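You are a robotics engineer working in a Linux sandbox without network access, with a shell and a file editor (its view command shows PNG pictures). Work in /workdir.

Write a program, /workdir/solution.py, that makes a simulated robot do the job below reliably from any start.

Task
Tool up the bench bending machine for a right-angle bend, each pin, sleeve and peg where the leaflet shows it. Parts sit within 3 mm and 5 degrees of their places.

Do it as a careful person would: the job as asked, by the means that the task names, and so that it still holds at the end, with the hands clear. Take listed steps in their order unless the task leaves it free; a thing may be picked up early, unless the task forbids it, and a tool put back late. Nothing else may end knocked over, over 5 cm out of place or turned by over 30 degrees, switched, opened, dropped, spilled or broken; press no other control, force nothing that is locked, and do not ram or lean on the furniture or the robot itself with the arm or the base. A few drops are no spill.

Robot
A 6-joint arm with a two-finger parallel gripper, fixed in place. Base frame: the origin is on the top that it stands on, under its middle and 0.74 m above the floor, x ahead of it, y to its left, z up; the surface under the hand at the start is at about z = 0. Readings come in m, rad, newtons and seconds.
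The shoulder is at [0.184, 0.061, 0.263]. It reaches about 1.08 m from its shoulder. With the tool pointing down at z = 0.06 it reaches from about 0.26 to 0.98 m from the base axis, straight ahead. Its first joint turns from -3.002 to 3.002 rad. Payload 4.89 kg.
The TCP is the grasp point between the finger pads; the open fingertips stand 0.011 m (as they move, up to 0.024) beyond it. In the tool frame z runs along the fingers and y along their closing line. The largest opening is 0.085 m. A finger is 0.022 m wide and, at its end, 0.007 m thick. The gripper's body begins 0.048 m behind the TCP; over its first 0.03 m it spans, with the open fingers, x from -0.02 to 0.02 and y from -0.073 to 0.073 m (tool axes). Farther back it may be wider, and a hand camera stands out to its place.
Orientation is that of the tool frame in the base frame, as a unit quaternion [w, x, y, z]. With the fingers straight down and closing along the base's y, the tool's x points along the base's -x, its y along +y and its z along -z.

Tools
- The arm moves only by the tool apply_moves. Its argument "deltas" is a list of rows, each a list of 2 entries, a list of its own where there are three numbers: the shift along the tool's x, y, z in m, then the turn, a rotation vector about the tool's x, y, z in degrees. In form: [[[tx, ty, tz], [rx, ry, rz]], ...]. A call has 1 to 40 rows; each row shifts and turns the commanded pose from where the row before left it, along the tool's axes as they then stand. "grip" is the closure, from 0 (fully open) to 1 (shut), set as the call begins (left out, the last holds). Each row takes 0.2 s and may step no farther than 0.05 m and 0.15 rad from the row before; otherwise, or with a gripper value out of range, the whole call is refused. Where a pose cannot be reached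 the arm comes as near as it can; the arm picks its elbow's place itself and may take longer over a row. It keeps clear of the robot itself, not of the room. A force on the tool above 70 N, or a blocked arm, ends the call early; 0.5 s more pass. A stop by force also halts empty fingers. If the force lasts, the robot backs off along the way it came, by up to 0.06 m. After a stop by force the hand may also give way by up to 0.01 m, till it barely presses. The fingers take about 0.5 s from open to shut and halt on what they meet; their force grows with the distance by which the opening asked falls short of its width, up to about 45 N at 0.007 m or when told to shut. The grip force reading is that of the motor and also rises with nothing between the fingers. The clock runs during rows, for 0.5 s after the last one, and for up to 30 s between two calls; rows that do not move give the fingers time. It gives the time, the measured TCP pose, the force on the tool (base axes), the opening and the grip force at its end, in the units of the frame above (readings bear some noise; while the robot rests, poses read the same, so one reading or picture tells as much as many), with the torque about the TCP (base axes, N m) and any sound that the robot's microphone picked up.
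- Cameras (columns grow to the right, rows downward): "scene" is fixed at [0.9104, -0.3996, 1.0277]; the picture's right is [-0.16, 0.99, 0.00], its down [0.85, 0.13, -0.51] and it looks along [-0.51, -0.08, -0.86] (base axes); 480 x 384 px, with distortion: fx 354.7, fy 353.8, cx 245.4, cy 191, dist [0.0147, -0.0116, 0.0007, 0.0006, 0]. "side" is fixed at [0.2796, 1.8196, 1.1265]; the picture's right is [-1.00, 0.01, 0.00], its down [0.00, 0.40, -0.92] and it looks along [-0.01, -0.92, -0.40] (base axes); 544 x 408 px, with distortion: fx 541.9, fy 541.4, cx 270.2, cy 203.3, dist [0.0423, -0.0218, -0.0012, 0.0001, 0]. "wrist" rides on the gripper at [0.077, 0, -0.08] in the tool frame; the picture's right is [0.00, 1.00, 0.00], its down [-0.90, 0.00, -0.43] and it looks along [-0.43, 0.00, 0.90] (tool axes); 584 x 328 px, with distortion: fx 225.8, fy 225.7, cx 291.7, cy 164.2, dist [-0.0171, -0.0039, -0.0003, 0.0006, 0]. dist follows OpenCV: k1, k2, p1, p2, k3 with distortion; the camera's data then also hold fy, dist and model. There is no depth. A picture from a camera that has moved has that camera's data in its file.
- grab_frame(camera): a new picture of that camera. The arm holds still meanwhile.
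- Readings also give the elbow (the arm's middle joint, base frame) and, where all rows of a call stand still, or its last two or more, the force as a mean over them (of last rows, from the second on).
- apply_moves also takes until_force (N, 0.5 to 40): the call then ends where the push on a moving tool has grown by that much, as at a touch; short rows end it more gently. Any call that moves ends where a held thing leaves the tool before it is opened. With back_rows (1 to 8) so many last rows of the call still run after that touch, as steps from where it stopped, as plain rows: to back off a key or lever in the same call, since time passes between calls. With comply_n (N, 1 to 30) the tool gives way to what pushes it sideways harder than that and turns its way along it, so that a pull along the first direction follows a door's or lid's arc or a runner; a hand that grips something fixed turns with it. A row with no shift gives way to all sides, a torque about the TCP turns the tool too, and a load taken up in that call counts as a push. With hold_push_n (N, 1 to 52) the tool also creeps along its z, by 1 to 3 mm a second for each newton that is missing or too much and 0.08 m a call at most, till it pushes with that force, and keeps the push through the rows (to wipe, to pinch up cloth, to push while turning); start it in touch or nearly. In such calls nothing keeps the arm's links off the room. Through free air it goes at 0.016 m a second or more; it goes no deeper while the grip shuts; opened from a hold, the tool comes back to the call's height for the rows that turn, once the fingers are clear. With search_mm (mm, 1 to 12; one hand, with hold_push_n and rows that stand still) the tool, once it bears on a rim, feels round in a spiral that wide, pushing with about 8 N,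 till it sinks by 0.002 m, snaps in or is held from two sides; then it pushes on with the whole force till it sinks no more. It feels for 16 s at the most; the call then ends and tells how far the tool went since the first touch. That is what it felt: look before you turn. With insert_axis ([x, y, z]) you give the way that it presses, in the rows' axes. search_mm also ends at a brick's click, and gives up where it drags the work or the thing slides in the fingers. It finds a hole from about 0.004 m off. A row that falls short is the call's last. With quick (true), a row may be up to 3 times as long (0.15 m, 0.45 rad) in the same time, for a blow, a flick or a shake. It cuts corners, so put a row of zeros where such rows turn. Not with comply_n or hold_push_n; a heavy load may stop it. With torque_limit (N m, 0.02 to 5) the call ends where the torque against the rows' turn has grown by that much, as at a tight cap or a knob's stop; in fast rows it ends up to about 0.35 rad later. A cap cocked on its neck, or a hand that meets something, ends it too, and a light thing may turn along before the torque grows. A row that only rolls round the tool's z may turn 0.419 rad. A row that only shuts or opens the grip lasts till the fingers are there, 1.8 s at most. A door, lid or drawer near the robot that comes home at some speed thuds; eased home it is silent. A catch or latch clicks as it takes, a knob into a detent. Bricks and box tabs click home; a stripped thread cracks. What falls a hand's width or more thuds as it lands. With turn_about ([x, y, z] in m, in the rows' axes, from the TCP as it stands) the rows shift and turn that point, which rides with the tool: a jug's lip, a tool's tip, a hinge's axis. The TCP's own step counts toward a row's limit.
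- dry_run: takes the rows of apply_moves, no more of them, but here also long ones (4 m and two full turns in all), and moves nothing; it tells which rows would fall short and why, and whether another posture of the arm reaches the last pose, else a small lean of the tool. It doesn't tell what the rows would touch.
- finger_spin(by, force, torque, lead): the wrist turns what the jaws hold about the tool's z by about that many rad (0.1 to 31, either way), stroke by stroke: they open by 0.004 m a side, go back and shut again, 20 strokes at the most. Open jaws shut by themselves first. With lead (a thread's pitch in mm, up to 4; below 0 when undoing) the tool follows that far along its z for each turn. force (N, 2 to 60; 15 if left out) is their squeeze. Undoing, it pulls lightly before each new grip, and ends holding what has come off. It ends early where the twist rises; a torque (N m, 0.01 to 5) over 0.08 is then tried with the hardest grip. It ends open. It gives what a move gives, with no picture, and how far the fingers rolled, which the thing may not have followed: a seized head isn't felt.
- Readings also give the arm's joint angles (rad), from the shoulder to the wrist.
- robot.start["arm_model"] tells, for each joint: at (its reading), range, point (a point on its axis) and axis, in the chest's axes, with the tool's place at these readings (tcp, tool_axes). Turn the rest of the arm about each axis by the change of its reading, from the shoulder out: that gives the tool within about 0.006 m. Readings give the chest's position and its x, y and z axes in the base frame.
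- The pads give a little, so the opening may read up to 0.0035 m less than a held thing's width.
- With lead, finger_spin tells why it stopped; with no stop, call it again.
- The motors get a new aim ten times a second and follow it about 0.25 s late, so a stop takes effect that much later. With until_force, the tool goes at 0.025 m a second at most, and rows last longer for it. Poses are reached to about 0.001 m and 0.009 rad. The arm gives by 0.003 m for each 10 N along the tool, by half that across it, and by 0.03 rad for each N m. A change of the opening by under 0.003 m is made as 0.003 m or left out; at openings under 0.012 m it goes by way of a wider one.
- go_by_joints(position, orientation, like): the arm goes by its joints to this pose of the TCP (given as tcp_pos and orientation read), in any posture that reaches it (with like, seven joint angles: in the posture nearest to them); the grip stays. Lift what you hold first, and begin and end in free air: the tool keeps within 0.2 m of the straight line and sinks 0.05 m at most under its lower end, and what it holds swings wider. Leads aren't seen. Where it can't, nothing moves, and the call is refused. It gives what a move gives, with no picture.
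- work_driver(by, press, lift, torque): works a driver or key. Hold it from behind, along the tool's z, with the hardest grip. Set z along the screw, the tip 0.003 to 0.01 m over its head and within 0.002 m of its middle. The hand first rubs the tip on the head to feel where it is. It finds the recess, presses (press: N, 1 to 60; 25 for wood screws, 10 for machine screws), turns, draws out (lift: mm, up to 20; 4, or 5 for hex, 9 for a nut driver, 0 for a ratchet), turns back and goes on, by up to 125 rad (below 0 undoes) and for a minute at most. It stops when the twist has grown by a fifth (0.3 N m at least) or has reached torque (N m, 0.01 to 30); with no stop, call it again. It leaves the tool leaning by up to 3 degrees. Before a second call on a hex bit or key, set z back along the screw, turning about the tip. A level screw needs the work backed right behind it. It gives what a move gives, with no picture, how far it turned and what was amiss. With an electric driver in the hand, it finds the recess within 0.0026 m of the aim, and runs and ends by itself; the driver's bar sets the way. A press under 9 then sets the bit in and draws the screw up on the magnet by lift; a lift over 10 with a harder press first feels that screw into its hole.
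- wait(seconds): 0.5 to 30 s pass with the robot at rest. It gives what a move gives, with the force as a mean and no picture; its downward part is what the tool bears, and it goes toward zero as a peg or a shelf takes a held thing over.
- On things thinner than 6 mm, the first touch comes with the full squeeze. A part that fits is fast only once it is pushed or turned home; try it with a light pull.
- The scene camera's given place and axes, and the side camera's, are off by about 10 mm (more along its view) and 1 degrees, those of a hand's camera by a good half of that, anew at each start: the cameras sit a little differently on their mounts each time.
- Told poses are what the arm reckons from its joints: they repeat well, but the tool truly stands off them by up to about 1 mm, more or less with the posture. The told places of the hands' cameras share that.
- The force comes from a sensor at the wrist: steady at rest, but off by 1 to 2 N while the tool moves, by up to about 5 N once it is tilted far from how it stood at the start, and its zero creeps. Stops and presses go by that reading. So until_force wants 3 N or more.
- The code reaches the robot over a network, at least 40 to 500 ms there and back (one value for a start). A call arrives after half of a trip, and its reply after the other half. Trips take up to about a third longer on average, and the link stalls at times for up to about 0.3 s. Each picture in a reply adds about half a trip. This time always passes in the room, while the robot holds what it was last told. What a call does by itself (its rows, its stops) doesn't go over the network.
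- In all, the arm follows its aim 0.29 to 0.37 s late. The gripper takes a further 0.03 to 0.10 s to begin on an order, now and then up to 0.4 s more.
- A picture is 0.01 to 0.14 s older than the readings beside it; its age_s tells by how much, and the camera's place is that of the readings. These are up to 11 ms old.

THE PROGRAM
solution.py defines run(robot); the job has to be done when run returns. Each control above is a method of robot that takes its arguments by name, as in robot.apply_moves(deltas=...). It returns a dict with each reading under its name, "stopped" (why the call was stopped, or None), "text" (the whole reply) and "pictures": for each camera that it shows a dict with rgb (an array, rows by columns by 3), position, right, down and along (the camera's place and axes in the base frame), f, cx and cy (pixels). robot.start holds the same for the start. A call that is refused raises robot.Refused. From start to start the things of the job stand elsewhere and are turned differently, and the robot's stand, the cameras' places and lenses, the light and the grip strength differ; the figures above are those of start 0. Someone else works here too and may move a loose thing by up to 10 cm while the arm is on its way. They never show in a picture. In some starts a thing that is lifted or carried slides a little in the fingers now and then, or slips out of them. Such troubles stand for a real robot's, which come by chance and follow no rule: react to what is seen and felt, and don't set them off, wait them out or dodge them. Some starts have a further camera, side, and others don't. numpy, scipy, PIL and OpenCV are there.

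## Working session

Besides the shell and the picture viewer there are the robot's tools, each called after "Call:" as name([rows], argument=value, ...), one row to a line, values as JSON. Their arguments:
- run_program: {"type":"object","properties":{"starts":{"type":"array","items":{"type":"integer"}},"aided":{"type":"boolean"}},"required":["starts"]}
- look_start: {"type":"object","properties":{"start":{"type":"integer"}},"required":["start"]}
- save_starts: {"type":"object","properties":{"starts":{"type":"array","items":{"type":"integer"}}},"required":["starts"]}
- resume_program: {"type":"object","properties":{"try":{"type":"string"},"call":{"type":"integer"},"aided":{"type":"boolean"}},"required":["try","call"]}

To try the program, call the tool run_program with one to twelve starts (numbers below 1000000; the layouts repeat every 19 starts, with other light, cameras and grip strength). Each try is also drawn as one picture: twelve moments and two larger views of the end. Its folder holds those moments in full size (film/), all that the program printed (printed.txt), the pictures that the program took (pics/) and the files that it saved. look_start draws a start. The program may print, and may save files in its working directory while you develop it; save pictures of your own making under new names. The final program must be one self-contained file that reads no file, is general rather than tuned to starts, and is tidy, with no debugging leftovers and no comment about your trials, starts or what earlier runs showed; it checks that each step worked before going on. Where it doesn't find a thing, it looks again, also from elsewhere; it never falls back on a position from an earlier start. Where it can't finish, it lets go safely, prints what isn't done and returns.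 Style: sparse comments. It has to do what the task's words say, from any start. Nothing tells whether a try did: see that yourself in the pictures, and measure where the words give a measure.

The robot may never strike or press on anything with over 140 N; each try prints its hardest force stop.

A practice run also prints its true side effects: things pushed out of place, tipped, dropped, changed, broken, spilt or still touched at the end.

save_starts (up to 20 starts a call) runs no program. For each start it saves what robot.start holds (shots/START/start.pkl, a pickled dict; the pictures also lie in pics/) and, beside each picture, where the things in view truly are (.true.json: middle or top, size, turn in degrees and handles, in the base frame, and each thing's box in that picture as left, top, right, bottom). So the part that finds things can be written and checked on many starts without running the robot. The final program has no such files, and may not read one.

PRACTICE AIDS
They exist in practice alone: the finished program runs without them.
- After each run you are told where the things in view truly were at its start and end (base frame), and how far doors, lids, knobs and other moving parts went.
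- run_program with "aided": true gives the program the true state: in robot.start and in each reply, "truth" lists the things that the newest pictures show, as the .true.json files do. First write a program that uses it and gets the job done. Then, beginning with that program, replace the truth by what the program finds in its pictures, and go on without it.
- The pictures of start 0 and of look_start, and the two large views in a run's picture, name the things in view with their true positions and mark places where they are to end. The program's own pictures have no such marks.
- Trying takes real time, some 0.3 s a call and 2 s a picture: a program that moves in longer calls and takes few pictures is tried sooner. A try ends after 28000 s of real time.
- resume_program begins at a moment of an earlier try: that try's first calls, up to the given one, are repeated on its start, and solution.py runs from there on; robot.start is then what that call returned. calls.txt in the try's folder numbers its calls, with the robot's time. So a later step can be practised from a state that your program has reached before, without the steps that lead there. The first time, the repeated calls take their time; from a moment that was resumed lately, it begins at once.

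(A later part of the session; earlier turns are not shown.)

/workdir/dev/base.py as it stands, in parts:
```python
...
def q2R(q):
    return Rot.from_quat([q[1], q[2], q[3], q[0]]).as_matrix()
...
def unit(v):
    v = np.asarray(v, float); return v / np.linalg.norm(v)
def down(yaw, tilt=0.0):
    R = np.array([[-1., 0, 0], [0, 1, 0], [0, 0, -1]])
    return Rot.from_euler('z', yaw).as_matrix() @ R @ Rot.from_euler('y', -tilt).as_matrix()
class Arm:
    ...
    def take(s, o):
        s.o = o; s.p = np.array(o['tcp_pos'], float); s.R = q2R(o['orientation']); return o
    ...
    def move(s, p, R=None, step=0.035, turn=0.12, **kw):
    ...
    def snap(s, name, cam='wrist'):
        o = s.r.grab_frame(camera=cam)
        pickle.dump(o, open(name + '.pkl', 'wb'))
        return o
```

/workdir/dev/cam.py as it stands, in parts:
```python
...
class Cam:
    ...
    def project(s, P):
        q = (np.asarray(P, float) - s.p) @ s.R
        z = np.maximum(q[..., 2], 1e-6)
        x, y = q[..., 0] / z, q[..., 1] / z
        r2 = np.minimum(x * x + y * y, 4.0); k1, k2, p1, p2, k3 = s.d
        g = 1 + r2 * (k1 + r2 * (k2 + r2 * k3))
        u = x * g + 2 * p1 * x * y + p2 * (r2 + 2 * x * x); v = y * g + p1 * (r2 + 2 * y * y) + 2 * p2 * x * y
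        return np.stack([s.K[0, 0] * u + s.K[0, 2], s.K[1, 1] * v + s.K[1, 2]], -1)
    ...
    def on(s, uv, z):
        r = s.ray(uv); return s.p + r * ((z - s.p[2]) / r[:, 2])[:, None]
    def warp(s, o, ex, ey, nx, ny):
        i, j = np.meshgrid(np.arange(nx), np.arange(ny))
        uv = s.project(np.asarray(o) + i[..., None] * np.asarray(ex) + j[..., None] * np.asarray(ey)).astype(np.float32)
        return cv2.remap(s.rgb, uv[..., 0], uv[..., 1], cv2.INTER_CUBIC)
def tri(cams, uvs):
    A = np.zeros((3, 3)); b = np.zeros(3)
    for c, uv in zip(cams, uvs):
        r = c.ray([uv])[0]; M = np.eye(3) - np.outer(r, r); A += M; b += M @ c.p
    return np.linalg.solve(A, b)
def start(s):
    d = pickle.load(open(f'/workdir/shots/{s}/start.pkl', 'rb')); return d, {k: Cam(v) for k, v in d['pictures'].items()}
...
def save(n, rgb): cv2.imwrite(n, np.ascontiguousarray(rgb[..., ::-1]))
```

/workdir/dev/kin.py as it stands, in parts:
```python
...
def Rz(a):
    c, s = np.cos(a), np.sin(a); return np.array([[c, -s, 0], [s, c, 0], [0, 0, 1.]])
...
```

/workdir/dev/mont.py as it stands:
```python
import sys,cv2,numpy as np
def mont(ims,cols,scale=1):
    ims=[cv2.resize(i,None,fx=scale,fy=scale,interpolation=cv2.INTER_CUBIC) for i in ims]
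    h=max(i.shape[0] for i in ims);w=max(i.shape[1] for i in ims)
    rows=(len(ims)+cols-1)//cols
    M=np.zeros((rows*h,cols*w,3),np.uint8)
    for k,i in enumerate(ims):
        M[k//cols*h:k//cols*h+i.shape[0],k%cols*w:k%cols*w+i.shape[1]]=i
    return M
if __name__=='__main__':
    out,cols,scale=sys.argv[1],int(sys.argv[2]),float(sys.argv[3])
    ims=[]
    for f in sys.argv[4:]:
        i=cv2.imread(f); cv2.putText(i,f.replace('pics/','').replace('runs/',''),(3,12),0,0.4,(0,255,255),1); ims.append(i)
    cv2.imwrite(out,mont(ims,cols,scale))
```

Call:
run_program(starts=[6,1,5], aided=true)

```text
start 6: the program ran to its end; ended at 5 s after 10 calls; force stops 0; side effects: none; picture: runs/006_start6/film.png
truly, at the start (base frame, m): hardened pin middle [0.496, -0.531, 0.039], turned -68.0 degrees; large former middle [-0.072, -0.34, 0.015], turned 10.0 degrees; hardened pin middle [0.422, -0.424, 0.039], turned 159.0 degrees; bright roller middle [0.229, -0.346, 0.015], turned -112.0 degrees; hardened pin middle [0.403, -0.776, 0.039], turned -126.0 degrees; stop sleeve middle [-0.146, -0.264, 0.019], turned 145.0 degrees; angle peg middle [0.238, -0.748, 0.03], turned 140.0 degrees
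truly, at the end (base frame, m): hardened pin middle [0.496, -0.531, 0.039], turned -68.0 degrees; large former middle [-0.072, -0.34, 0.015], turned 10.0 degrees; hardened pin middle [0.422, -0.424, 0.039], turned 159.0 degrees; bright roller middle [0.229, -0.346, 0.015], turned -112.0 degrees; hardened pin middle [0.403, -0.776, 0.039], turned -126.0 degrees; stop sleeve middle [-0.146, -0.264, 0.019], turned 145.0 degrees; angle peg middle [0.238, -0.748, 0.03], turned 140.0 degrees
arc 0.3 0.15 -1.925 (row 22: the arm would meet the robot's body; short by 0.009 m and 0.035 rad; no clear posture reaches the last pose from here)
arc 0.45 0.15 -2.025 (row 26: the arm would meet the robot's body; short by 0.012 m and 0.017 rad; no clear posture reaches the last pose from here)
arc 0.7 0.15 -2.025 (row 26: the arm would meet the robot's body; short by 0.015 m and 0.017 rad; no clear posture reaches the last pose from here; it
arc 0.3 0.35 -1.925 (row 22: the arm would meet the robot's body; short by 0.008 m and 0.017 rad; no clear posture reaches the last pose from here; it
large former [-0.072, -0.34, 0.015] 0 would fall short: row 1, 2 (row 1: the arm would meet the robot's body; short by 0.172 m and 0.0 rad; no clear posture reaches the last pose from here)
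large former [-0.072, -0.34, 0.015] -1.57 would fall short: row 1, 2 (row 1: the arm would meet the robot's body; short by 0.172 m and 0.593 rad; no clear posture reaches the last pose from here)
bright roller [0.229, -0.346, 0.015] 0 every row is in reach
bright roller [0.229, -0.346, 0.015] -1.57 every row is in reach
stop sleeve [-0.146, -0.264, 0.019] 0 would fall short: row 1, 2 (row 1: the arm would meet the robot's body; short by 0.251 m and 0.0 rad; no clear posture reaches the last pose from here)
stop sleeve [-0.146, -0.264, 0.019] -1.57 would fall short: row 1, 2 (row 1: the arm would meet the robot's body; short by 0.251 m and 0.733 rad; no clear posture reaches the last pose from here)

start 1: the program ran to its end; ended at 4 s after 10 calls; force stops 0; side effects: none; picture: runs/006_start1/film.png
truly, at the start (base frame, m): hardened pin middle [0.414, -0.727, 0.039], turned 96.0 degrees; large former middle [-0.018, -0.334, 0.015], turned -59.0 degrees; hardened pin middle [0.322, -0.75, 0.039], turned 150.0 degrees; bright roller middle [0.316, -0.536, 0.015], turned 34.0 degrees; hardened pin middle [0.495, -0.844, 0.039], turned -157.0 degrees; stop sleeve middle [-0.155, -0.424, 0.019], turned 118.0 degrees; angle peg middle [0.25, -0.833, 0.024], turned 131.0 degrees; leaflet middle [-0.304, -0.528, 0.133], turned 127.0 degrees
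truly, at the end (base frame, m): hardened pin middle [0.414, -0.727, 0.039], turned 96.0 degrees; large former middle [-0.018, -0.334, 0.015], turned -59.0 degrees; hardened pin middle [0.322, -0.75, 0.039], turned 150.0 degrees; bright roller middle [0.316, -0.536, 0.015], turned 34.0 degrees; hardened pin middle [0.495, -0.844, 0.039], turned -157.0 degrees; stop sleeve middle [-0.155, -0.424, 0.019], turned 118.0 degrees; angle peg middle [0.25, -0.833, 0.024], turned 131.0 degrees; leaflet middle [-0.304, -0.528, 0.133], turned 127.0 degrees
arc 0.3 0.15 -1.925 (row 22: the arm would meet the robot's body; short by 0.009 m and 0.035 rad; no clear posture reaches the last pose from here)
arc 0.45 0.15 -2.025 (row 26: the arm would meet the robot's body; short by 0.012 m and 0.017 rad; no clear posture reaches the last pose from here)
arc 0.7 0.15 -2.025 (row 26: the arm would meet the robot's body; short by 0.013 m and 0.017 rad; no clear posture reaches the last pose from here; it
arc 0.3 0.35 -1.925 (row 22: the arm would meet the robot's body; short by 0.007 m and 0.017 rad; no clear posture reaches the last pose from here; it
large former [-0.018, -0.334, 0.015] 0 would fall short: row 1, 2 (row 1: the arm would meet the robot's body; short by 0.452 m and 0.0 rad; no clear posture reaches the last pose from here; it does with the tool turned by [0.0, 0.524, 0.0
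large former [-0.018, -0.334, 0.015] -1.57 would fall short: row 1, 2 (row 1: the arm would meet the robot's body; short by 0.452 m and 1.518 rad; no clear posture reaches the last pose from here; it does with the tool turned by [0.0, 0.524, 0
bright roller [0.316, -0.536, 0.015] 0 every row is in reach
bright roller [0.316, -0.536, 0.015] -1.57 every row is in reach
stop sleeve [-0.155, -0.424, 0.019] 0 would fall short: row 1, 2 (row 1: the arm would meet the robot's body; short by 0.35 m and 0.0 rad; no clear posture reaches the last pose from here)
stop sleeve [-0.155, -0.424, 0.019] -1.57 would fall short: row 1, 2 (row 1: the arm would meet the robot's body; short by 0.349 m and 1.501 rad; no clear posture reaches the last pose from here)

start 5: the program ran to its end; ended at 1 s after 10 calls; force stops 0; side effects: none; picture: runs/006_start5/film.png
truly, at the start (base frame, m): hardened pin middle [0.478, -0.712, 0.039], turned 42.0 degrees; large former middle [-0.132, -0.297, 0.015], turned -39.0 degrees; hardened pin middle [0.464, -0.596, 0.039], turned -103.0 degrees; bright roller middle [0.106, -0.234, 0.015], turned -132.0 degrees; hardened pin middle [0.471, -0.643, 0.039], turned 142.0 degrees; stop sleeve middle [-0.08, -0.371, 0.019], turned 89.0 degrees; angle peg middle [0.393, -0.53, 0.024], turned -25.0 degrees
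truly, at the end (base frame, m): hardened pin middle [0.478, -0.712, 0.039], turned 42.0 degrees; large former middle [-0.132, -0.297, 0.015], turned -39.0 degrees; hardened pin middle [0.464, -0.596, 0.039], turned -103.0 degrees; bright roller middle [0.106, -0.234, 0.015], turned -132.0 degrees; hardened pin middle [0.471, -0.643, 0.039], turned 142.0 degrees; stop sleeve middle [-0.08, -0.371, 0.019], turned 89.0 degrees; angle peg middle [0.393, -0.53, 0.024], turned -25.0 degrees
arc 0.3 0.15 -1.925 (row 22: the arm would meet the robot's body; short by 0.008 m and 0.017 rad; no clear posture reaches the last pose from here)
arc 0.45 0.15 -2.025 (row 26: the arm would meet the robot's body; short by 0.012 m and 0.017 rad; no clear posture reaches the last pose from here)
arc 0.7 0.15 -2.025 (row 26: the arm would meet the robot's body; short by 0.013 m and 0.017 rad; no clear posture reaches the last pose from here; it
arc 0.3 0.35 -1.925 (row 22: the arm would meet the robot's body; short by 0.007 m and 0.017 rad; no clear posture reaches the last pose from here; it
large former [-0.132, -0.297, 0.015] 0 would fall short: row 1, 2 (row 1: the arm would meet the robot's body; short by 0.216 m and 0.0 rad; no clear posture reaches the last pose from here)
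large former [-0.132, -0.297, 0.015] -1.57 would fall short: row 1, 2 (row 1: the arm would meet the robot's body; short by 0.215 m and 0.716 rad; no clear posture reaches the last pose from here)
bright roller [0.106, -0.234, 0.015] 0 would fall short: row 2 (row 2: the arm would meet the robot's body; short by 0.114 m and 0.0 rad; no clear posture reaches the last pose from here)
bright roller [0.106, -0.234, 0.015] -1.57 would fall short: row 2 (row 2: the arm would meet the robot's body; short by 0.114 m and 0.0 rad; no clear posture reaches the last pose from here; it does with the tool turned by [0.192, 0.192, 0.0]
stop sleeve [-0.08, -0.371, 0.019] 0 would fall short: row 1, 2 (row 1: the arm would meet the robot's body; short by 0.176 m and 0.0 rad; no clear posture reaches the last pose from here)
stop sleeve [-0.08, -0.371, 0.019] -1.57 would fall short: row 1, 2 (row 1: the arm would meet the robot's body; short by 0.177 m and 0.646 rad; no clear posture reaches the last pose from here)
```

```bash
cd /workdir; python3 - <<'E'
import sys; sys.path.insert(0,'dev')
from cam import *
d,c=start(3); print(c['side'].p, c['side'].R.round(2), c['side'].K); print(c['scene'].on([(1645-1440,177)],0.06))
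E
cat > dev/x3.py <<'E'
def run(robot):
    a = Arm(robot)
    s = robot.start['pictures']['side']; al = np.array(s['along']); h = np.arctan2(al[1], al[0])
    p = np.array([0.55, -0.2, 0.2])
    a.move(p, down(0))
    for k, yaw in enumerate([h + np.pi, h + np.pi / 2]):
        yaw = (yaw + np.pi) % (2 * np.pi) - np.pi
        a.move(p, down(yaw), grip=0.0); a.snap('hand%d' % k, 'side')
        if k == 0:
            for g in (0.3, 0.55, 0.77, 1.0):
                o = a.move(p, down(yaw), grip=g); print(g, o['opening']); a.snap('grip%d' % int(g * 100), 'side'); a.snap('wgrip%d' % int(g * 100))
    c = np.array([0.2, -0.56, 0.06])
    a.move([0.35, -0.4, 0.25], down(-1.0), grip=0.0)
    k = 0
    for yaw, tilt, d in [(-1.0, -0.3, 0.3), (-1.0, 0, 0.25), (-2.5, -0.2, 0.27), (-3.6, -0.1, 0.25), (-2.5, -0.45, 0.24), (-1.0, -0.45, 0.22), (0.5, -0.3, 0.25), (0.5, 0.1, 0.25)]:
        R = down(yaw, tilt)
        ray = R @ unit([-0.3, 0, 0.95])
        p = c - ray * d - R @ np.array([0.077, 0, -0.08])
        print(p)
        a.move(p, R); a.snap('m%d' % k); k += 1
E
cat dev/base.py dev/kin.py dev/x3.py > solution.py
```

```text
[ 1.2142 -0.2908  0.4773] [[-0.14  0.31 -0.94]
 [ 0.99  0.04 -0.13]
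 [ 0.   -0.95 -0.32]] [[541.9   0.  270.2]
 [  0.  541.4 203.3]
 [  0.    0.    1. ]]
[[ 0.17471825 -0.56744348  0.06      ]]
```

Call:
run_program(starts=[3], aided=true)

```text
start 3: the program ran to its end; ended at 44 s after 34 calls; force stops 0; side effects: none; picture: runs/007_start3/film.png
truly, at the start (base frame, m): hardened pin middle [0.541, -0.649, 0.039], turned -84.0 degrees; large former middle [0.284, -0.38, 0.015], turned 37.0 degrees; hardened pin middle [0.452, -0.516, 0.039], turned 7.0 degrees; bright roller middle [-0.021, -0.369, 0.015], turned -135.0 degrees; hardened pin middle [0.31, -0.726, 0.039], turned -103.0 degrees; stop sleeve middle [-0.078, -0.327, 0.019], turned -48.0 degrees; angle peg middle [0.391, -0.724, 0.03], turned 134.0 degrees
truly, at the end (base frame, m): hardened pin middle [0.541, -0.649, 0.039], turned -84.0 degrees; large former middle [0.284, -0.38, 0.015], turned 37.0 degrees; hardened pin middle [0.452, -0.516, 0.039], turned 7.0 degrees; bright roller middle [-0.021, -0.369, 0.015], turned -135.0 degrees; hardened pin middle [0.31, -0.726, 0.039], turned -103.0 degrees; stop sleeve middle [-0.078, -0.327, 0.019], turned -48.0 degrees; angle peg middle [0.391, -0.724, 0.03], turned 134.0 degrees; pin holder middle [0.429, -0.723, 0.014], turned 134.0 degrees
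move [ 0.55 -0.2   0.2 ] err [ 0.4 -0.8  0.1] [0.11 0.11 0.  ] [0.2, 0.1, 0.3] [-0.644, 0.234, 0.0, 1.977, 2.21, 1.571, -0.644]
move [ 0.55 -0.2   0.2 ] err [ 0.3 -0.6  0.1] [0.   0.   0.09] [0.2, 0.2, 0.2] [-0.644, 0.234, 0.0, 1.979, 2.213, 1.571, -0.782]
move [ 0.55 -0.2   0.2 ] err [ 0.3 -0.6  0.1] [0.   0.   0.09] [0.0, 0.1, 0.3] [-0.644, 0.234, 0.0, 1.979, 2.213, 1.571, -0.782]
0.3 0.06
move [ 0.55 -0.2   0.2 ] err [ 0.3 -0.6  0.1] [0.   0.   0.09] [-0.1, 0.1, 0.2] [-0.644, 0.234, 0.0, 1.979, 2.213, 1.571, -0.782]
0.55 0.0381
move [ 0.55 -0.2   0.2 ] err [ 0.3 -0.6  0.1] [0.   0.   0.09] [0.0, 0.1, 0.1] [-0.644, 0.234, 0.0, 1.979, 2.213, 1.571, -0.782]
0.77 0.0192
move [ 0.55 -0.2   0.2 ] err [ 0.3 -0.6  0.1] [0.   0.   0.09] [0.0, 0.0, 0.1] [-0.644, 0.234, 0.0, 1.979, 2.213, 1.571, -0.782]
1.0 0.0
move [ 0.55 -0.2   0.2 ] err [ 0.3 -0.7  0. ] [-0.09  0.08  0.05] [-0.3, -0.1, 0.5] [-0.642, 0.234, 0.0, 1.977, 2.211, 1.573, 0.791]
move [ 0.35 -0.4   0.25] err [0.  0.2 1. ] [ 0.36 -0.06 -0.03] [0.2, -0.2, -0.2] [-1.218, 0.084, 0.0, 2.002, 2.08, 1.569, -0.218]
[ 0.2260186  -0.60052158  0.26081284]
move [ 0.226  -0.6005  0.2608] err [ 0.2 -0.5  1.1] [ 0.3   0.22 -0.03] [0.1, 0.6, -0.5] [-1.464, 0.513, 0.0, 1.351, 1.59, 1.705, -0.445]
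[ 0.20092778 -0.56144494  0.21839567]
move [ 0.2009 -0.5614  0.2184] err [ 0.7 -0.7  0.6] [ 0.1  -0.05  0.07] [0.3, -0.3, 0.4] [-1.557, 0.314, 0.0, 1.81, 2.121, 1.571, -0.557]
[ 0.17513437 -0.57857518  0.23478515]
move [ 0.1751 -0.5786  0.2348] err [ 0.8 -0.4  0.3] [-0.12  0.17  0.04] [-0.2, -0.1, -0.3] [-1.663, 0.356, 0.0, 1.681, 1.902, 1.426, 0.826]
[ 0.18428721 -0.55224626  0.21743292]
move [ 0.1843 -0.5522  0.2174] err [ 0.3 -0.7  0.8] [ 0.13 -0.07  0.23] [0.0, -0.6, 0.1] [-1.628, 0.262, 0.0, 1.899, 2.197, 1.478, 1.97]
[ 0.14471577 -0.60129855  0.19198369]
move [ 0.1447 -0.6013  0.192 ] err [ 0.6 -0.5  0.8] [0.16 0.14 0.01] [-0.5, 0.4, -0.3] [-1.772, 0.524, 0.0, 1.541, 1.716, 1.279, 0.677]
[ 0.23573245 -0.61565     0.17219104]
move [ 0.2357 -0.6156  0.1722] err [ 0.8 -0.5  1. ] [ 0.06 -0.15  0.03] [-0.3, 0.8, -0.4] [-1.433, 0.714, 0.0, 1.258, 1.557, 1.752, -0.396]
[ 0.24251851 -0.53677203  0.2108137 ]
move [ 0.2425 -0.5368  0.2108] err [ 0.7 -0.3  0.7] [-0.03  0.13  0.04] [0.6, -0.8, 0.1] [-1.358, 0.309, 0.0, 1.902, 2.3, 1.861, -1.871]
[ 0.18762205 -0.56676211  0.21777578]
move [ 0.1876 -0.5668  0.2178] err [ 0.2 -0.2  1.1] [-0.14 -0.11  0.11] [-0.3, 0.1, -0.1] [-1.618, 0.326, 0.0, 1.784, 2.059, 1.485, -2.122]
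```

```bash
cd /workdir; python3 - <<'E'
import sys; sys.path.insert(0,'dev')
from cam import *
from mont import mont
D='runs/007_start3/'
L=lambda n,c='wrist':Cam(pickle.load(open(D+n+'.pkl','rb'))['pictures'][c])
save('tmp/a.png',mont([L('m%d'%k).rgb for k in range(8)]+[L('wgrip77').rgb],3))
ims=[]
for n in ('hand0','grip55','grip100','hand1'):
    o=pickle.load(open(D+n+'.pkl','rb')); c=Cam(o['pictures']['side']); p=np.array(o['tcp_pos']); 
    from base import q2R
    R=q2R(o['orientation']); ax=R[:,0] if n=='hand1' else R[:,1]
    px=0.0006
    im=c.warp(p-ax*0.135+[0,0,0.27],ax*px,[0,0,-px],450,540).copy()
    im=np.clip(255*(im/255.)**0.6,0,255).astype(np.uint8)
    for k in range(-12,13,2):
        x=int((0.135+k*.01)/px); cv2.line(im,(x,0),(x,540),(0,255,255) if k==0 else (0,120,120),1) if k%4==0 else None
    for k in range(-4,28,4):
        y=int((0.27-k*.01)/px); cv2.line(im,(0,y),(450,y),(0,255,255) if k==0 else (0,120,120),1)
    ims.append(im)
save('tmp/b.png',mont(ims,4))
E
```

```text
Traceback (most recent call last):
  File "<stdin>", line 9, in <module>
KeyError: 'tcp_pos'
```

View /workdir/tmp/a.png

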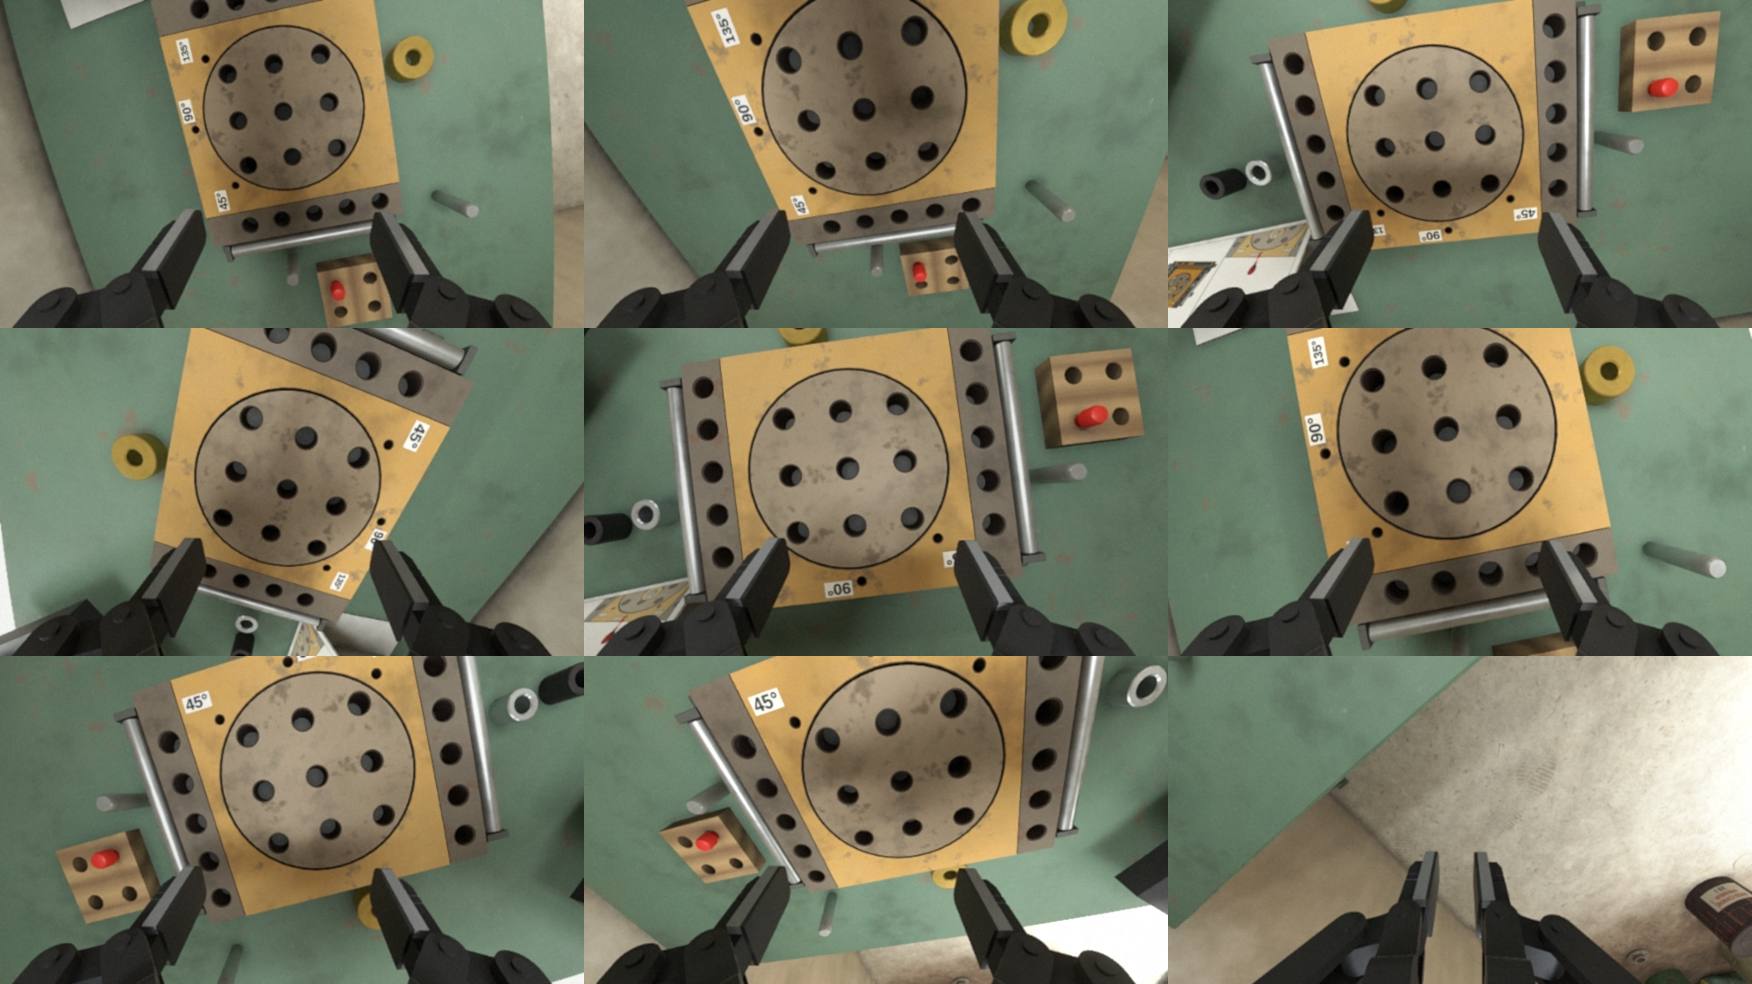

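View /workdir/tmp/b.png

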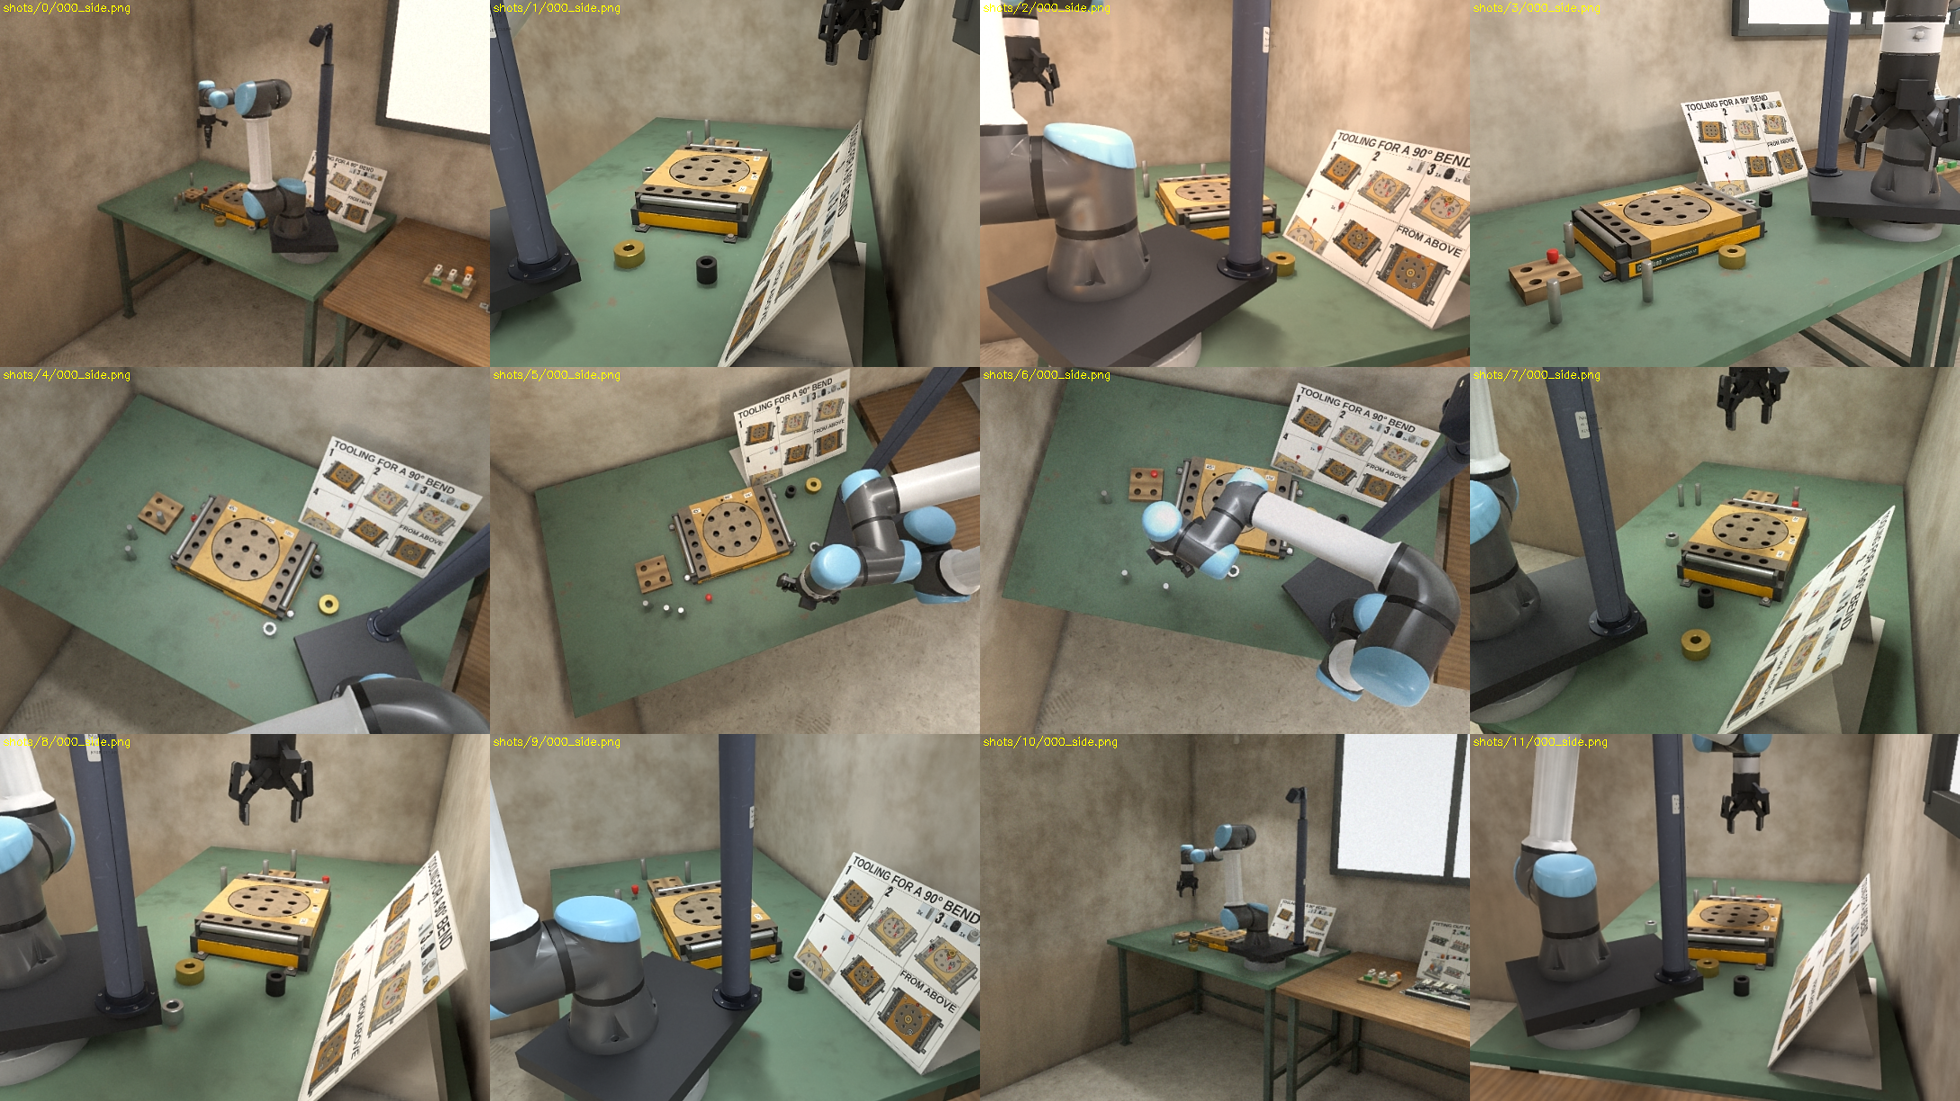

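```bash
cd /workdir; python3 - <<'E'
import sys; sys.path.insert(0,'dev')
from cam import *
from mont import mont
from base import down
D='runs/007_start3/'
ims=[]
for n in ('hand0','grip55','grip100','hand1'):
    o=pickle.load(open(D+n+'.pkl','rb')); c=Cam(o['pictures']['side']); p=np.array([0.55,-0.2,0.2]); 
    R=down(0.14 if n!='hand1' else -1.43); ax=R[:,0] if n=='hand1' else R[:,1]
    px=0.0006
    im=c.warp(p-ax*0.135+[0,0,0.27],ax*px,[0,0,-px],450,540).copy()
    im=np.clip(255*(im/255.)**0.6,0,255).astype(np.uint8)
    for k in range(-12,13,2):
        x=int((0.135+k*.01)/px); cv2.line(im,(x,0),(x,540),(0,255,255) if k==0 else (0,120,120),1) if k%4==0 else None
    for k in range(-4,28,4):
        y=int((0.27-k*.01)/px); cv2.line(im,(0,y),(450,y),(0,255,255) if k==0 else (0,120,120),1)
    ims.append(im)
print(o.keys(), o['text'])
save('tmp/b.png',mont(ims,4))
E
```

```text
dict_keys(['stopped', 'text', 'taken', 'truth', 'pictures']) taken
```

View /workdir/tmp/b.png

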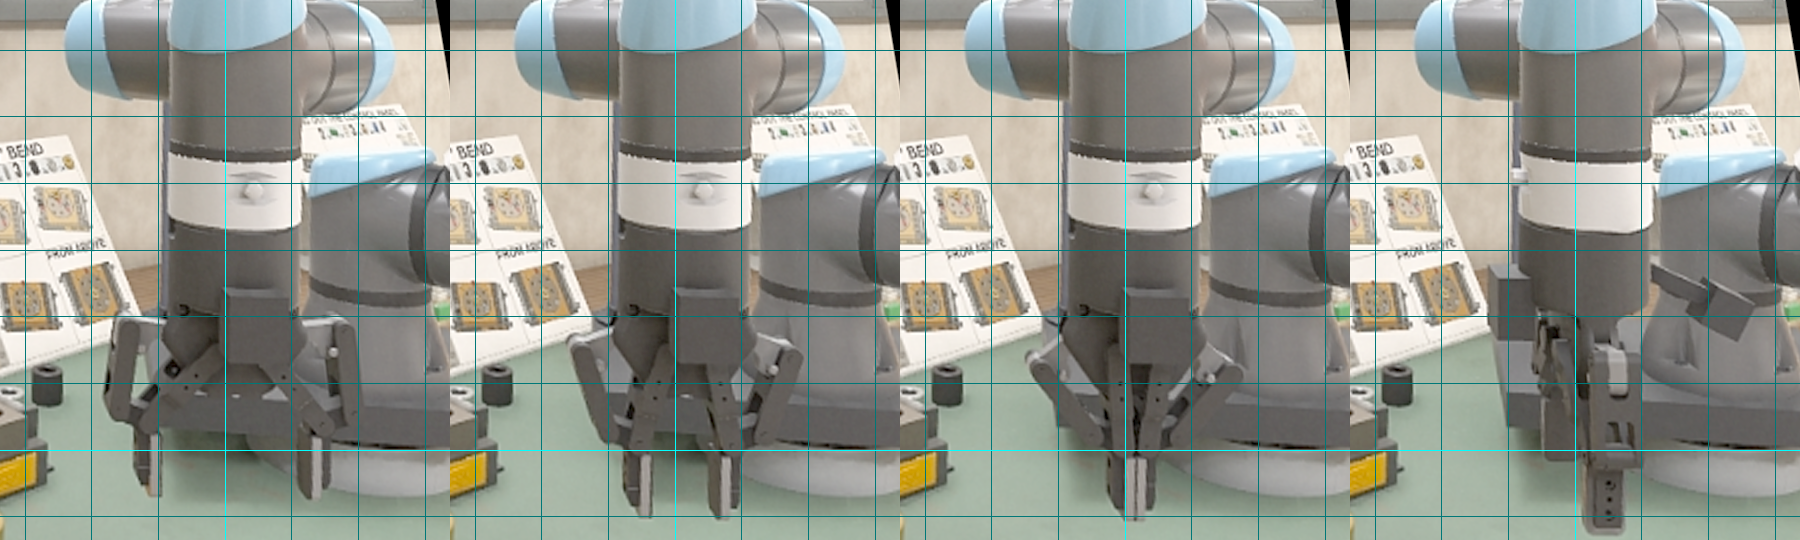

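```bash
cd /workdir; cat > dev/geo.py <<'E'
import sys; sys.path.insert(0,'dev')
from cam import *
from mont import mont
from scipy.optimize import least_squares
from scipy.spatial.transform import Rotation as Rot
from scipy.ndimage import map_coordinates
D='runs/007_start3/'
C=[Cam(pickle.load(open(D+'m%d.pkl'%k,'rb'))['pictures']['wrist']) for k in range(8)]
ctr=[(283,111),(864-584,109),(1435-1168,140),(287,489-328),(848-584,468-328),(1446-1168,429-328),(316,776-656),(901-584,781-656)]
P=tri(C,ctr); print(P)
Q=tri([C[0],C[1],C[2],C[4]],[(195,130),(758-584,131),(1448-1168,230),(861-584,580-328)]); print(Q)
yaw=np.arctan2(*(Q-P)[[1,0]])-np.pi/2
ex=np.array([np.cos(yaw),np.sin(yaw),0]);ey=np.array([-np.sin(yaw),np.cos(yaw),0])
px=0.0005
im=C[4].warp(P-ex*0.22+ey*0.16,ex*px,-ey*px,880,640)
im2=C[6].warp(P-ex*0.22+ey*0.16,ex*px,-ey*px,880,640)
M=mont([im,im2],2)
for k in range(0,880,40):
    cv2.line(M,(k,0),(k,10),(255,255,0)); cv2.line(M,(880+k,0),(880+k,10),(255,255,0))
save('tmp/a.png',M)
E
python3 dev/geo.py
```

```text
[ 0.17675325 -0.54358313  0.07159648]
[ 0.09506175 -0.6219153   0.07335855]
```

View /workdir/tmp/a.png

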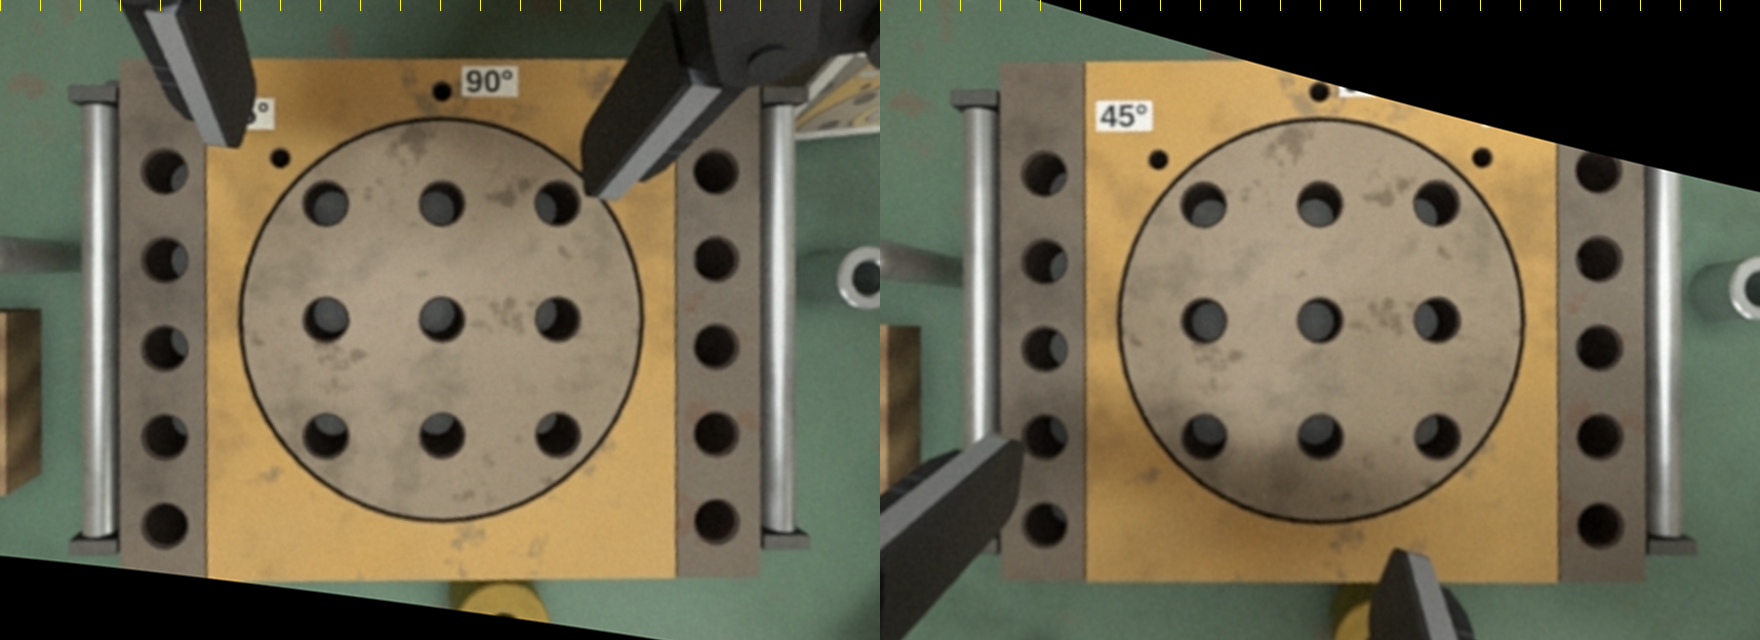

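```bash
cd /workdir; cat >> dev/geo.py <<'E'
G=[(x,y,.0115) for x in(-.058,0,.058) for y in (-.058,0,.058)]+[(x,y,.0115) for x in(-.138,.138) for y in (.074,.03,-.014,-.058,-.102)]+[(.114*np.cos(a),.114*np.sin(a),.005) for a in np.radians([45,90,135])]
G=np.array(G)
def hole(c,ctr,r,span=0.004,gam=1.0):
    g=(c.rgb.astype(np.float32)/255)[...,:2].mean(2)**gam
    a=np.linspace(0,2*np.pi,36,endpoint=False); d=np.c_[np.cos(a),np.sin(a),0*a]
    for it in range(3):
        t=r+np.linspace(-span,span,41)
        uv=c.project(ctr+d[:,None]*t[None,:,None])
        if uv.min()<2 or uv[...,0].max()>c.w-3 or uv[...,1].max()>c.h-3: return None
        v=map_coordinates(g,[uv[...,1],uv[...,0]],order=3)
        gr=np.gradient(v,axis=1); k=np.clip(gr.argmax(1),1,39); i=np.arange(36)
        y0,y1,y2=gr[i,k-1],gr[i,k],gr[i,k+1]
        e=t[k]+np.clip(0.5*(y0-y2)/(y0-2*y1+y2-1e-12),-1,1)*(t[1]-t[0])
        A=np.c_[d[:,:2],np.ones(36)]; w=np.ones(36)
        for _ in range(5):
            x=np.linalg.lstsq(A*w[:,None],e*w,rcond=None)[0]; res=e-A@x; w=1/np.sqrt(1+(res/0.0003)**2)
        ctr=ctr+[x[0],x[1],0]; span=0.0025
    if np.percentile(abs(res),85)>0.0004 or abs(x[2]-r)>0.001: return None
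    return ctr,x[2]
for gam in (1.0,2.2):
    obs=[]
    for k,c in enumerate(C):
        for j,g in enumerate(G):
            h=hole(c,P+ex*g[0]+ey*g[1],g[2],gam=gam)
            if h: obs.append((k,j,c.project(h[0]),h[1]))
    print(len(obs),'r',np.mean([o[3] for o in obs if o[1]<9]),np.mean([o[3] for o in obs if 9<=o[1]<19]),np.mean([o[3] for o in obs if o[1]>=19]))
    import copy
    def cams(x):
        out=[]
        for c in C:
            d=copy.copy(c); d.p=c.p+c.R@x[:3]; d.R=c.R@Rot.from_rotvec(x[3:6]).as_matrix(); out.append(d)
        return out
    def res(x,free):
        cs=cams(x); pts=np.c_[G[:,:2],np.zeros(len(G))]
        if free: pts=pts+x[10:].reshape(-1,3)
        W=pts@Rot.from_euler('z',x[9]).as_matrix().T+x[6:9]
        r=np.concatenate([cs[k].project(W[j])-uv for k,j,uv,_ in obs])
        return np.r_[r,x[10:]*30]
    for free in (0,1):
        x0=np.r_[np.zeros(6),P,yaw,np.zeros(len(G)*3*free)]
        r=least_squares(res,x0,args=(free,),x_scale=0.001)
        print('rms',np.sqrt(np.mean(r.fun[:2*len(obs)]**2)),'t',r.x[:3].round(5),'rot',np.degrees(r.x[3:6]).round(2),r.x[6:10].round(5))
        if free and gam==1: print((r.x[10:].reshape(-1,3)*1000).round(2).T)
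        if not free: print([np.mean([r.fun[2*i:2*i+2] for i,o in enumerate(obs) if o[0]==k],0).round(2).tolist() for k in range(8)])
E
python3 dev/geo.py
```

```text
[ 0.17675325 -0.54358313  0.07159648]
[ 0.09506175 -0.6219153   0.07335855]
118 r 0.011462566109330115 0.011366083520483055 0.004725137870043541
rms 0.1527567158110611 t [ 0.00283 -0.00095 -0.00025] rot [-0.15 -0.52 -0.48] [ 0.17634 -0.54349  0.0724  -3.938  ]
[[0.07, 0.07], [0.06, 0.05], [0.15, 0.16], [-0.02, -0.04], [-0.13, -0.15], [-0.18, 0.01], [0.06, 0.1], [0.05, -0.13]]
rms 0.13312346508571934 t [ 0.00291 -0.0008  -0.00122] rot [-0.15 -0.54 -0.45] [ 0.17605 -0.54338  0.07246 -3.93892]
[[-0.3  -0.34 -0.4  -0.17 -0.24 -0.2  -0.04 -0.03  0.01 -0.63 -0.5  -0.39
  -0.   -0.22  1.    1.35  0.47  0.43  0.57  0.16 -0.09 -0.45]
 [-0.19 -0.16  0.05 -0.38 -0.14  0.1  -0.27 -0.15  0.11  0.05  0.01  0.18
   0.    0.03  0.48  0.29 -0.12 -0.26 -0.56  0.24  0.59  0.09]
 [ 0.22 -0.05  0.19 -0.28 -0.12 -0.12  0.15  0.11 -0.01  0.21  0.13  0.85
  -0.    1.11 -0.73 -1.22  0.08  0.14 -0.04 -0.32 -0.53  0.22]]
146 r 0.011890839509016989 0.011834630588673248 0.005349386245863881
rms 0.1326622995320526 t [ 0.00283 -0.00097 -0.00036] rot [-0.16 -0.53 -0.39] [ 0.17638 -0.54344  0.07238 -3.93977]
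[[0.03, 0.08], [0.1, 0.01], [0.15, 0.16], [-0.03, -0.06], [-0.14, -0.15], [-0.21, 0.02], [0.09, 0.07], [0.03, -0.1]]
rms 0.12647488392108883 t [ 0.00285 -0.0009  -0.0011 ] rot [-0.17 -0.53 -0.41] [ 0.17621 -0.54339  0.07241 -3.93945]
```

```bash
cd /workdir; cat > dev/x4.py <<'E'
def short(o):
    return ' | '.join(l for l in o['text'].split('\n') if not l.startswith(('chest', 'elbow', 'joint', 'orientation')))
def run(robot):
    a = Arm(robot)
    M = np.array([0.17634, -0.54349, 0.072]); RM = Rz(-3.938)
    T = robot.start['truth']
    R = down(-1.0)
    def fine(p):
        a.move(p, R, step=0.02)
        for _ in range(2):
            e = p - a.p
            a.move(a.cp + e, R); print('  fine', np.round((a.p - p) * 1000, 2))
    def rel(d, n=1, **kw):
        o = a.take(robot.apply_moves(deltas=[[(a.cR.T @ np.array(d) / n).tolist(), [0, 0, 0]]] * n, **kw))
        print('rel', d, kw, short(o)); a.cp = a.cp + d
        if o['stopped'] or 'hold_push_n' in kw: a.cp, a.cR = a.p.copy(), a.R.copy()
        return o
    def pick(c, z, name):
        a.move([c[0], c[1], 0.22], R, grip=0.3)
        a.move([c[0], c[1], z + 0.06], R); a.snap(name + '_pre')
        fine(np.array([c[0], c[1], z])); a.snap(name + '_at')
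        rel([0, 0, 0], 1, grip=1.0)
        a.move([c[0], c[1], 0.2], R); a.snap(name + '_held')
        print(short(robot.wait(seconds=0.5)))
    pick([0.452, -0.516], 0.066, 'pin')
    h = M + RM @ np.array([0, 0, 0])
    a.move([h[0], h[1], 0.2], R)
    for off in (0.0025, 0.0017, 0.001):
        fine(h + [off, 0, 0.066 + 0.005]); a.snap('pin_over%d' % (off * 1e4))
        rel([0, 0, -0.04], 10, until_force=6)
        a.move(h + [off, 0, 0.075], R, step=0.01)
    fine(h + [0.003, 0.001, 0.066 + 0.004])
    rel([0, 0, -0.04], 10, until_force=6)
    rel([0, 0, 0], 5, hold_push_n=10, search_mm=5)
    rel([0, 0, -0.04], 10, until_force=8)
    rel([0, 0, 0], 1, grip=0.55)
    a.move(a.cp + [0, 0, 0.08], R); a.snap('pin_in')
    a.move(a.cp + [0, 0, 0.04], R)
    print(a.o['truth'])
    a.move([0.284, -0.38, 0.22], R, grip=0.0)
    a.move([0.284, -0.38, 0.12], R); a.snap('former_pre')
    fine(np.array([0.284, -0.38, 0.028])); a.snap('former_at')
    rel([0, 0, 0], 1, grip=1.0)
    a.move([0.284, -0.38, 0.2], R); a.snap('former_held')
    print(short(robot.wait(seconds=0.5)))
    a.move([h[0], h[1], 0.2], R)
    for off in (0.003, 0.002, 0.001):
        fine(h + [0, off, 0.028 + 0.06]); a.snap('former_over%d' % (off * 1e4))
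        rel([0, 0, -0.07], 14, until_force=6)
        if off > 0.001: a.move(np.r_[a.cp[:2], h[2] + 0.09], R, step=0.01)
    rel([0, 0, 0], 5, hold_push_n=10, search_mm=5)
    rel([0, 0, 0], 1, grip=0.0)
    a.move(a.cp + [0, 0, 0.1], R); o = a.snap('former_on')
    print(o['truth'])
E
cat dev/base.py dev/kin.py dev/x4.py > solution.py
```

```text
(no output)
```

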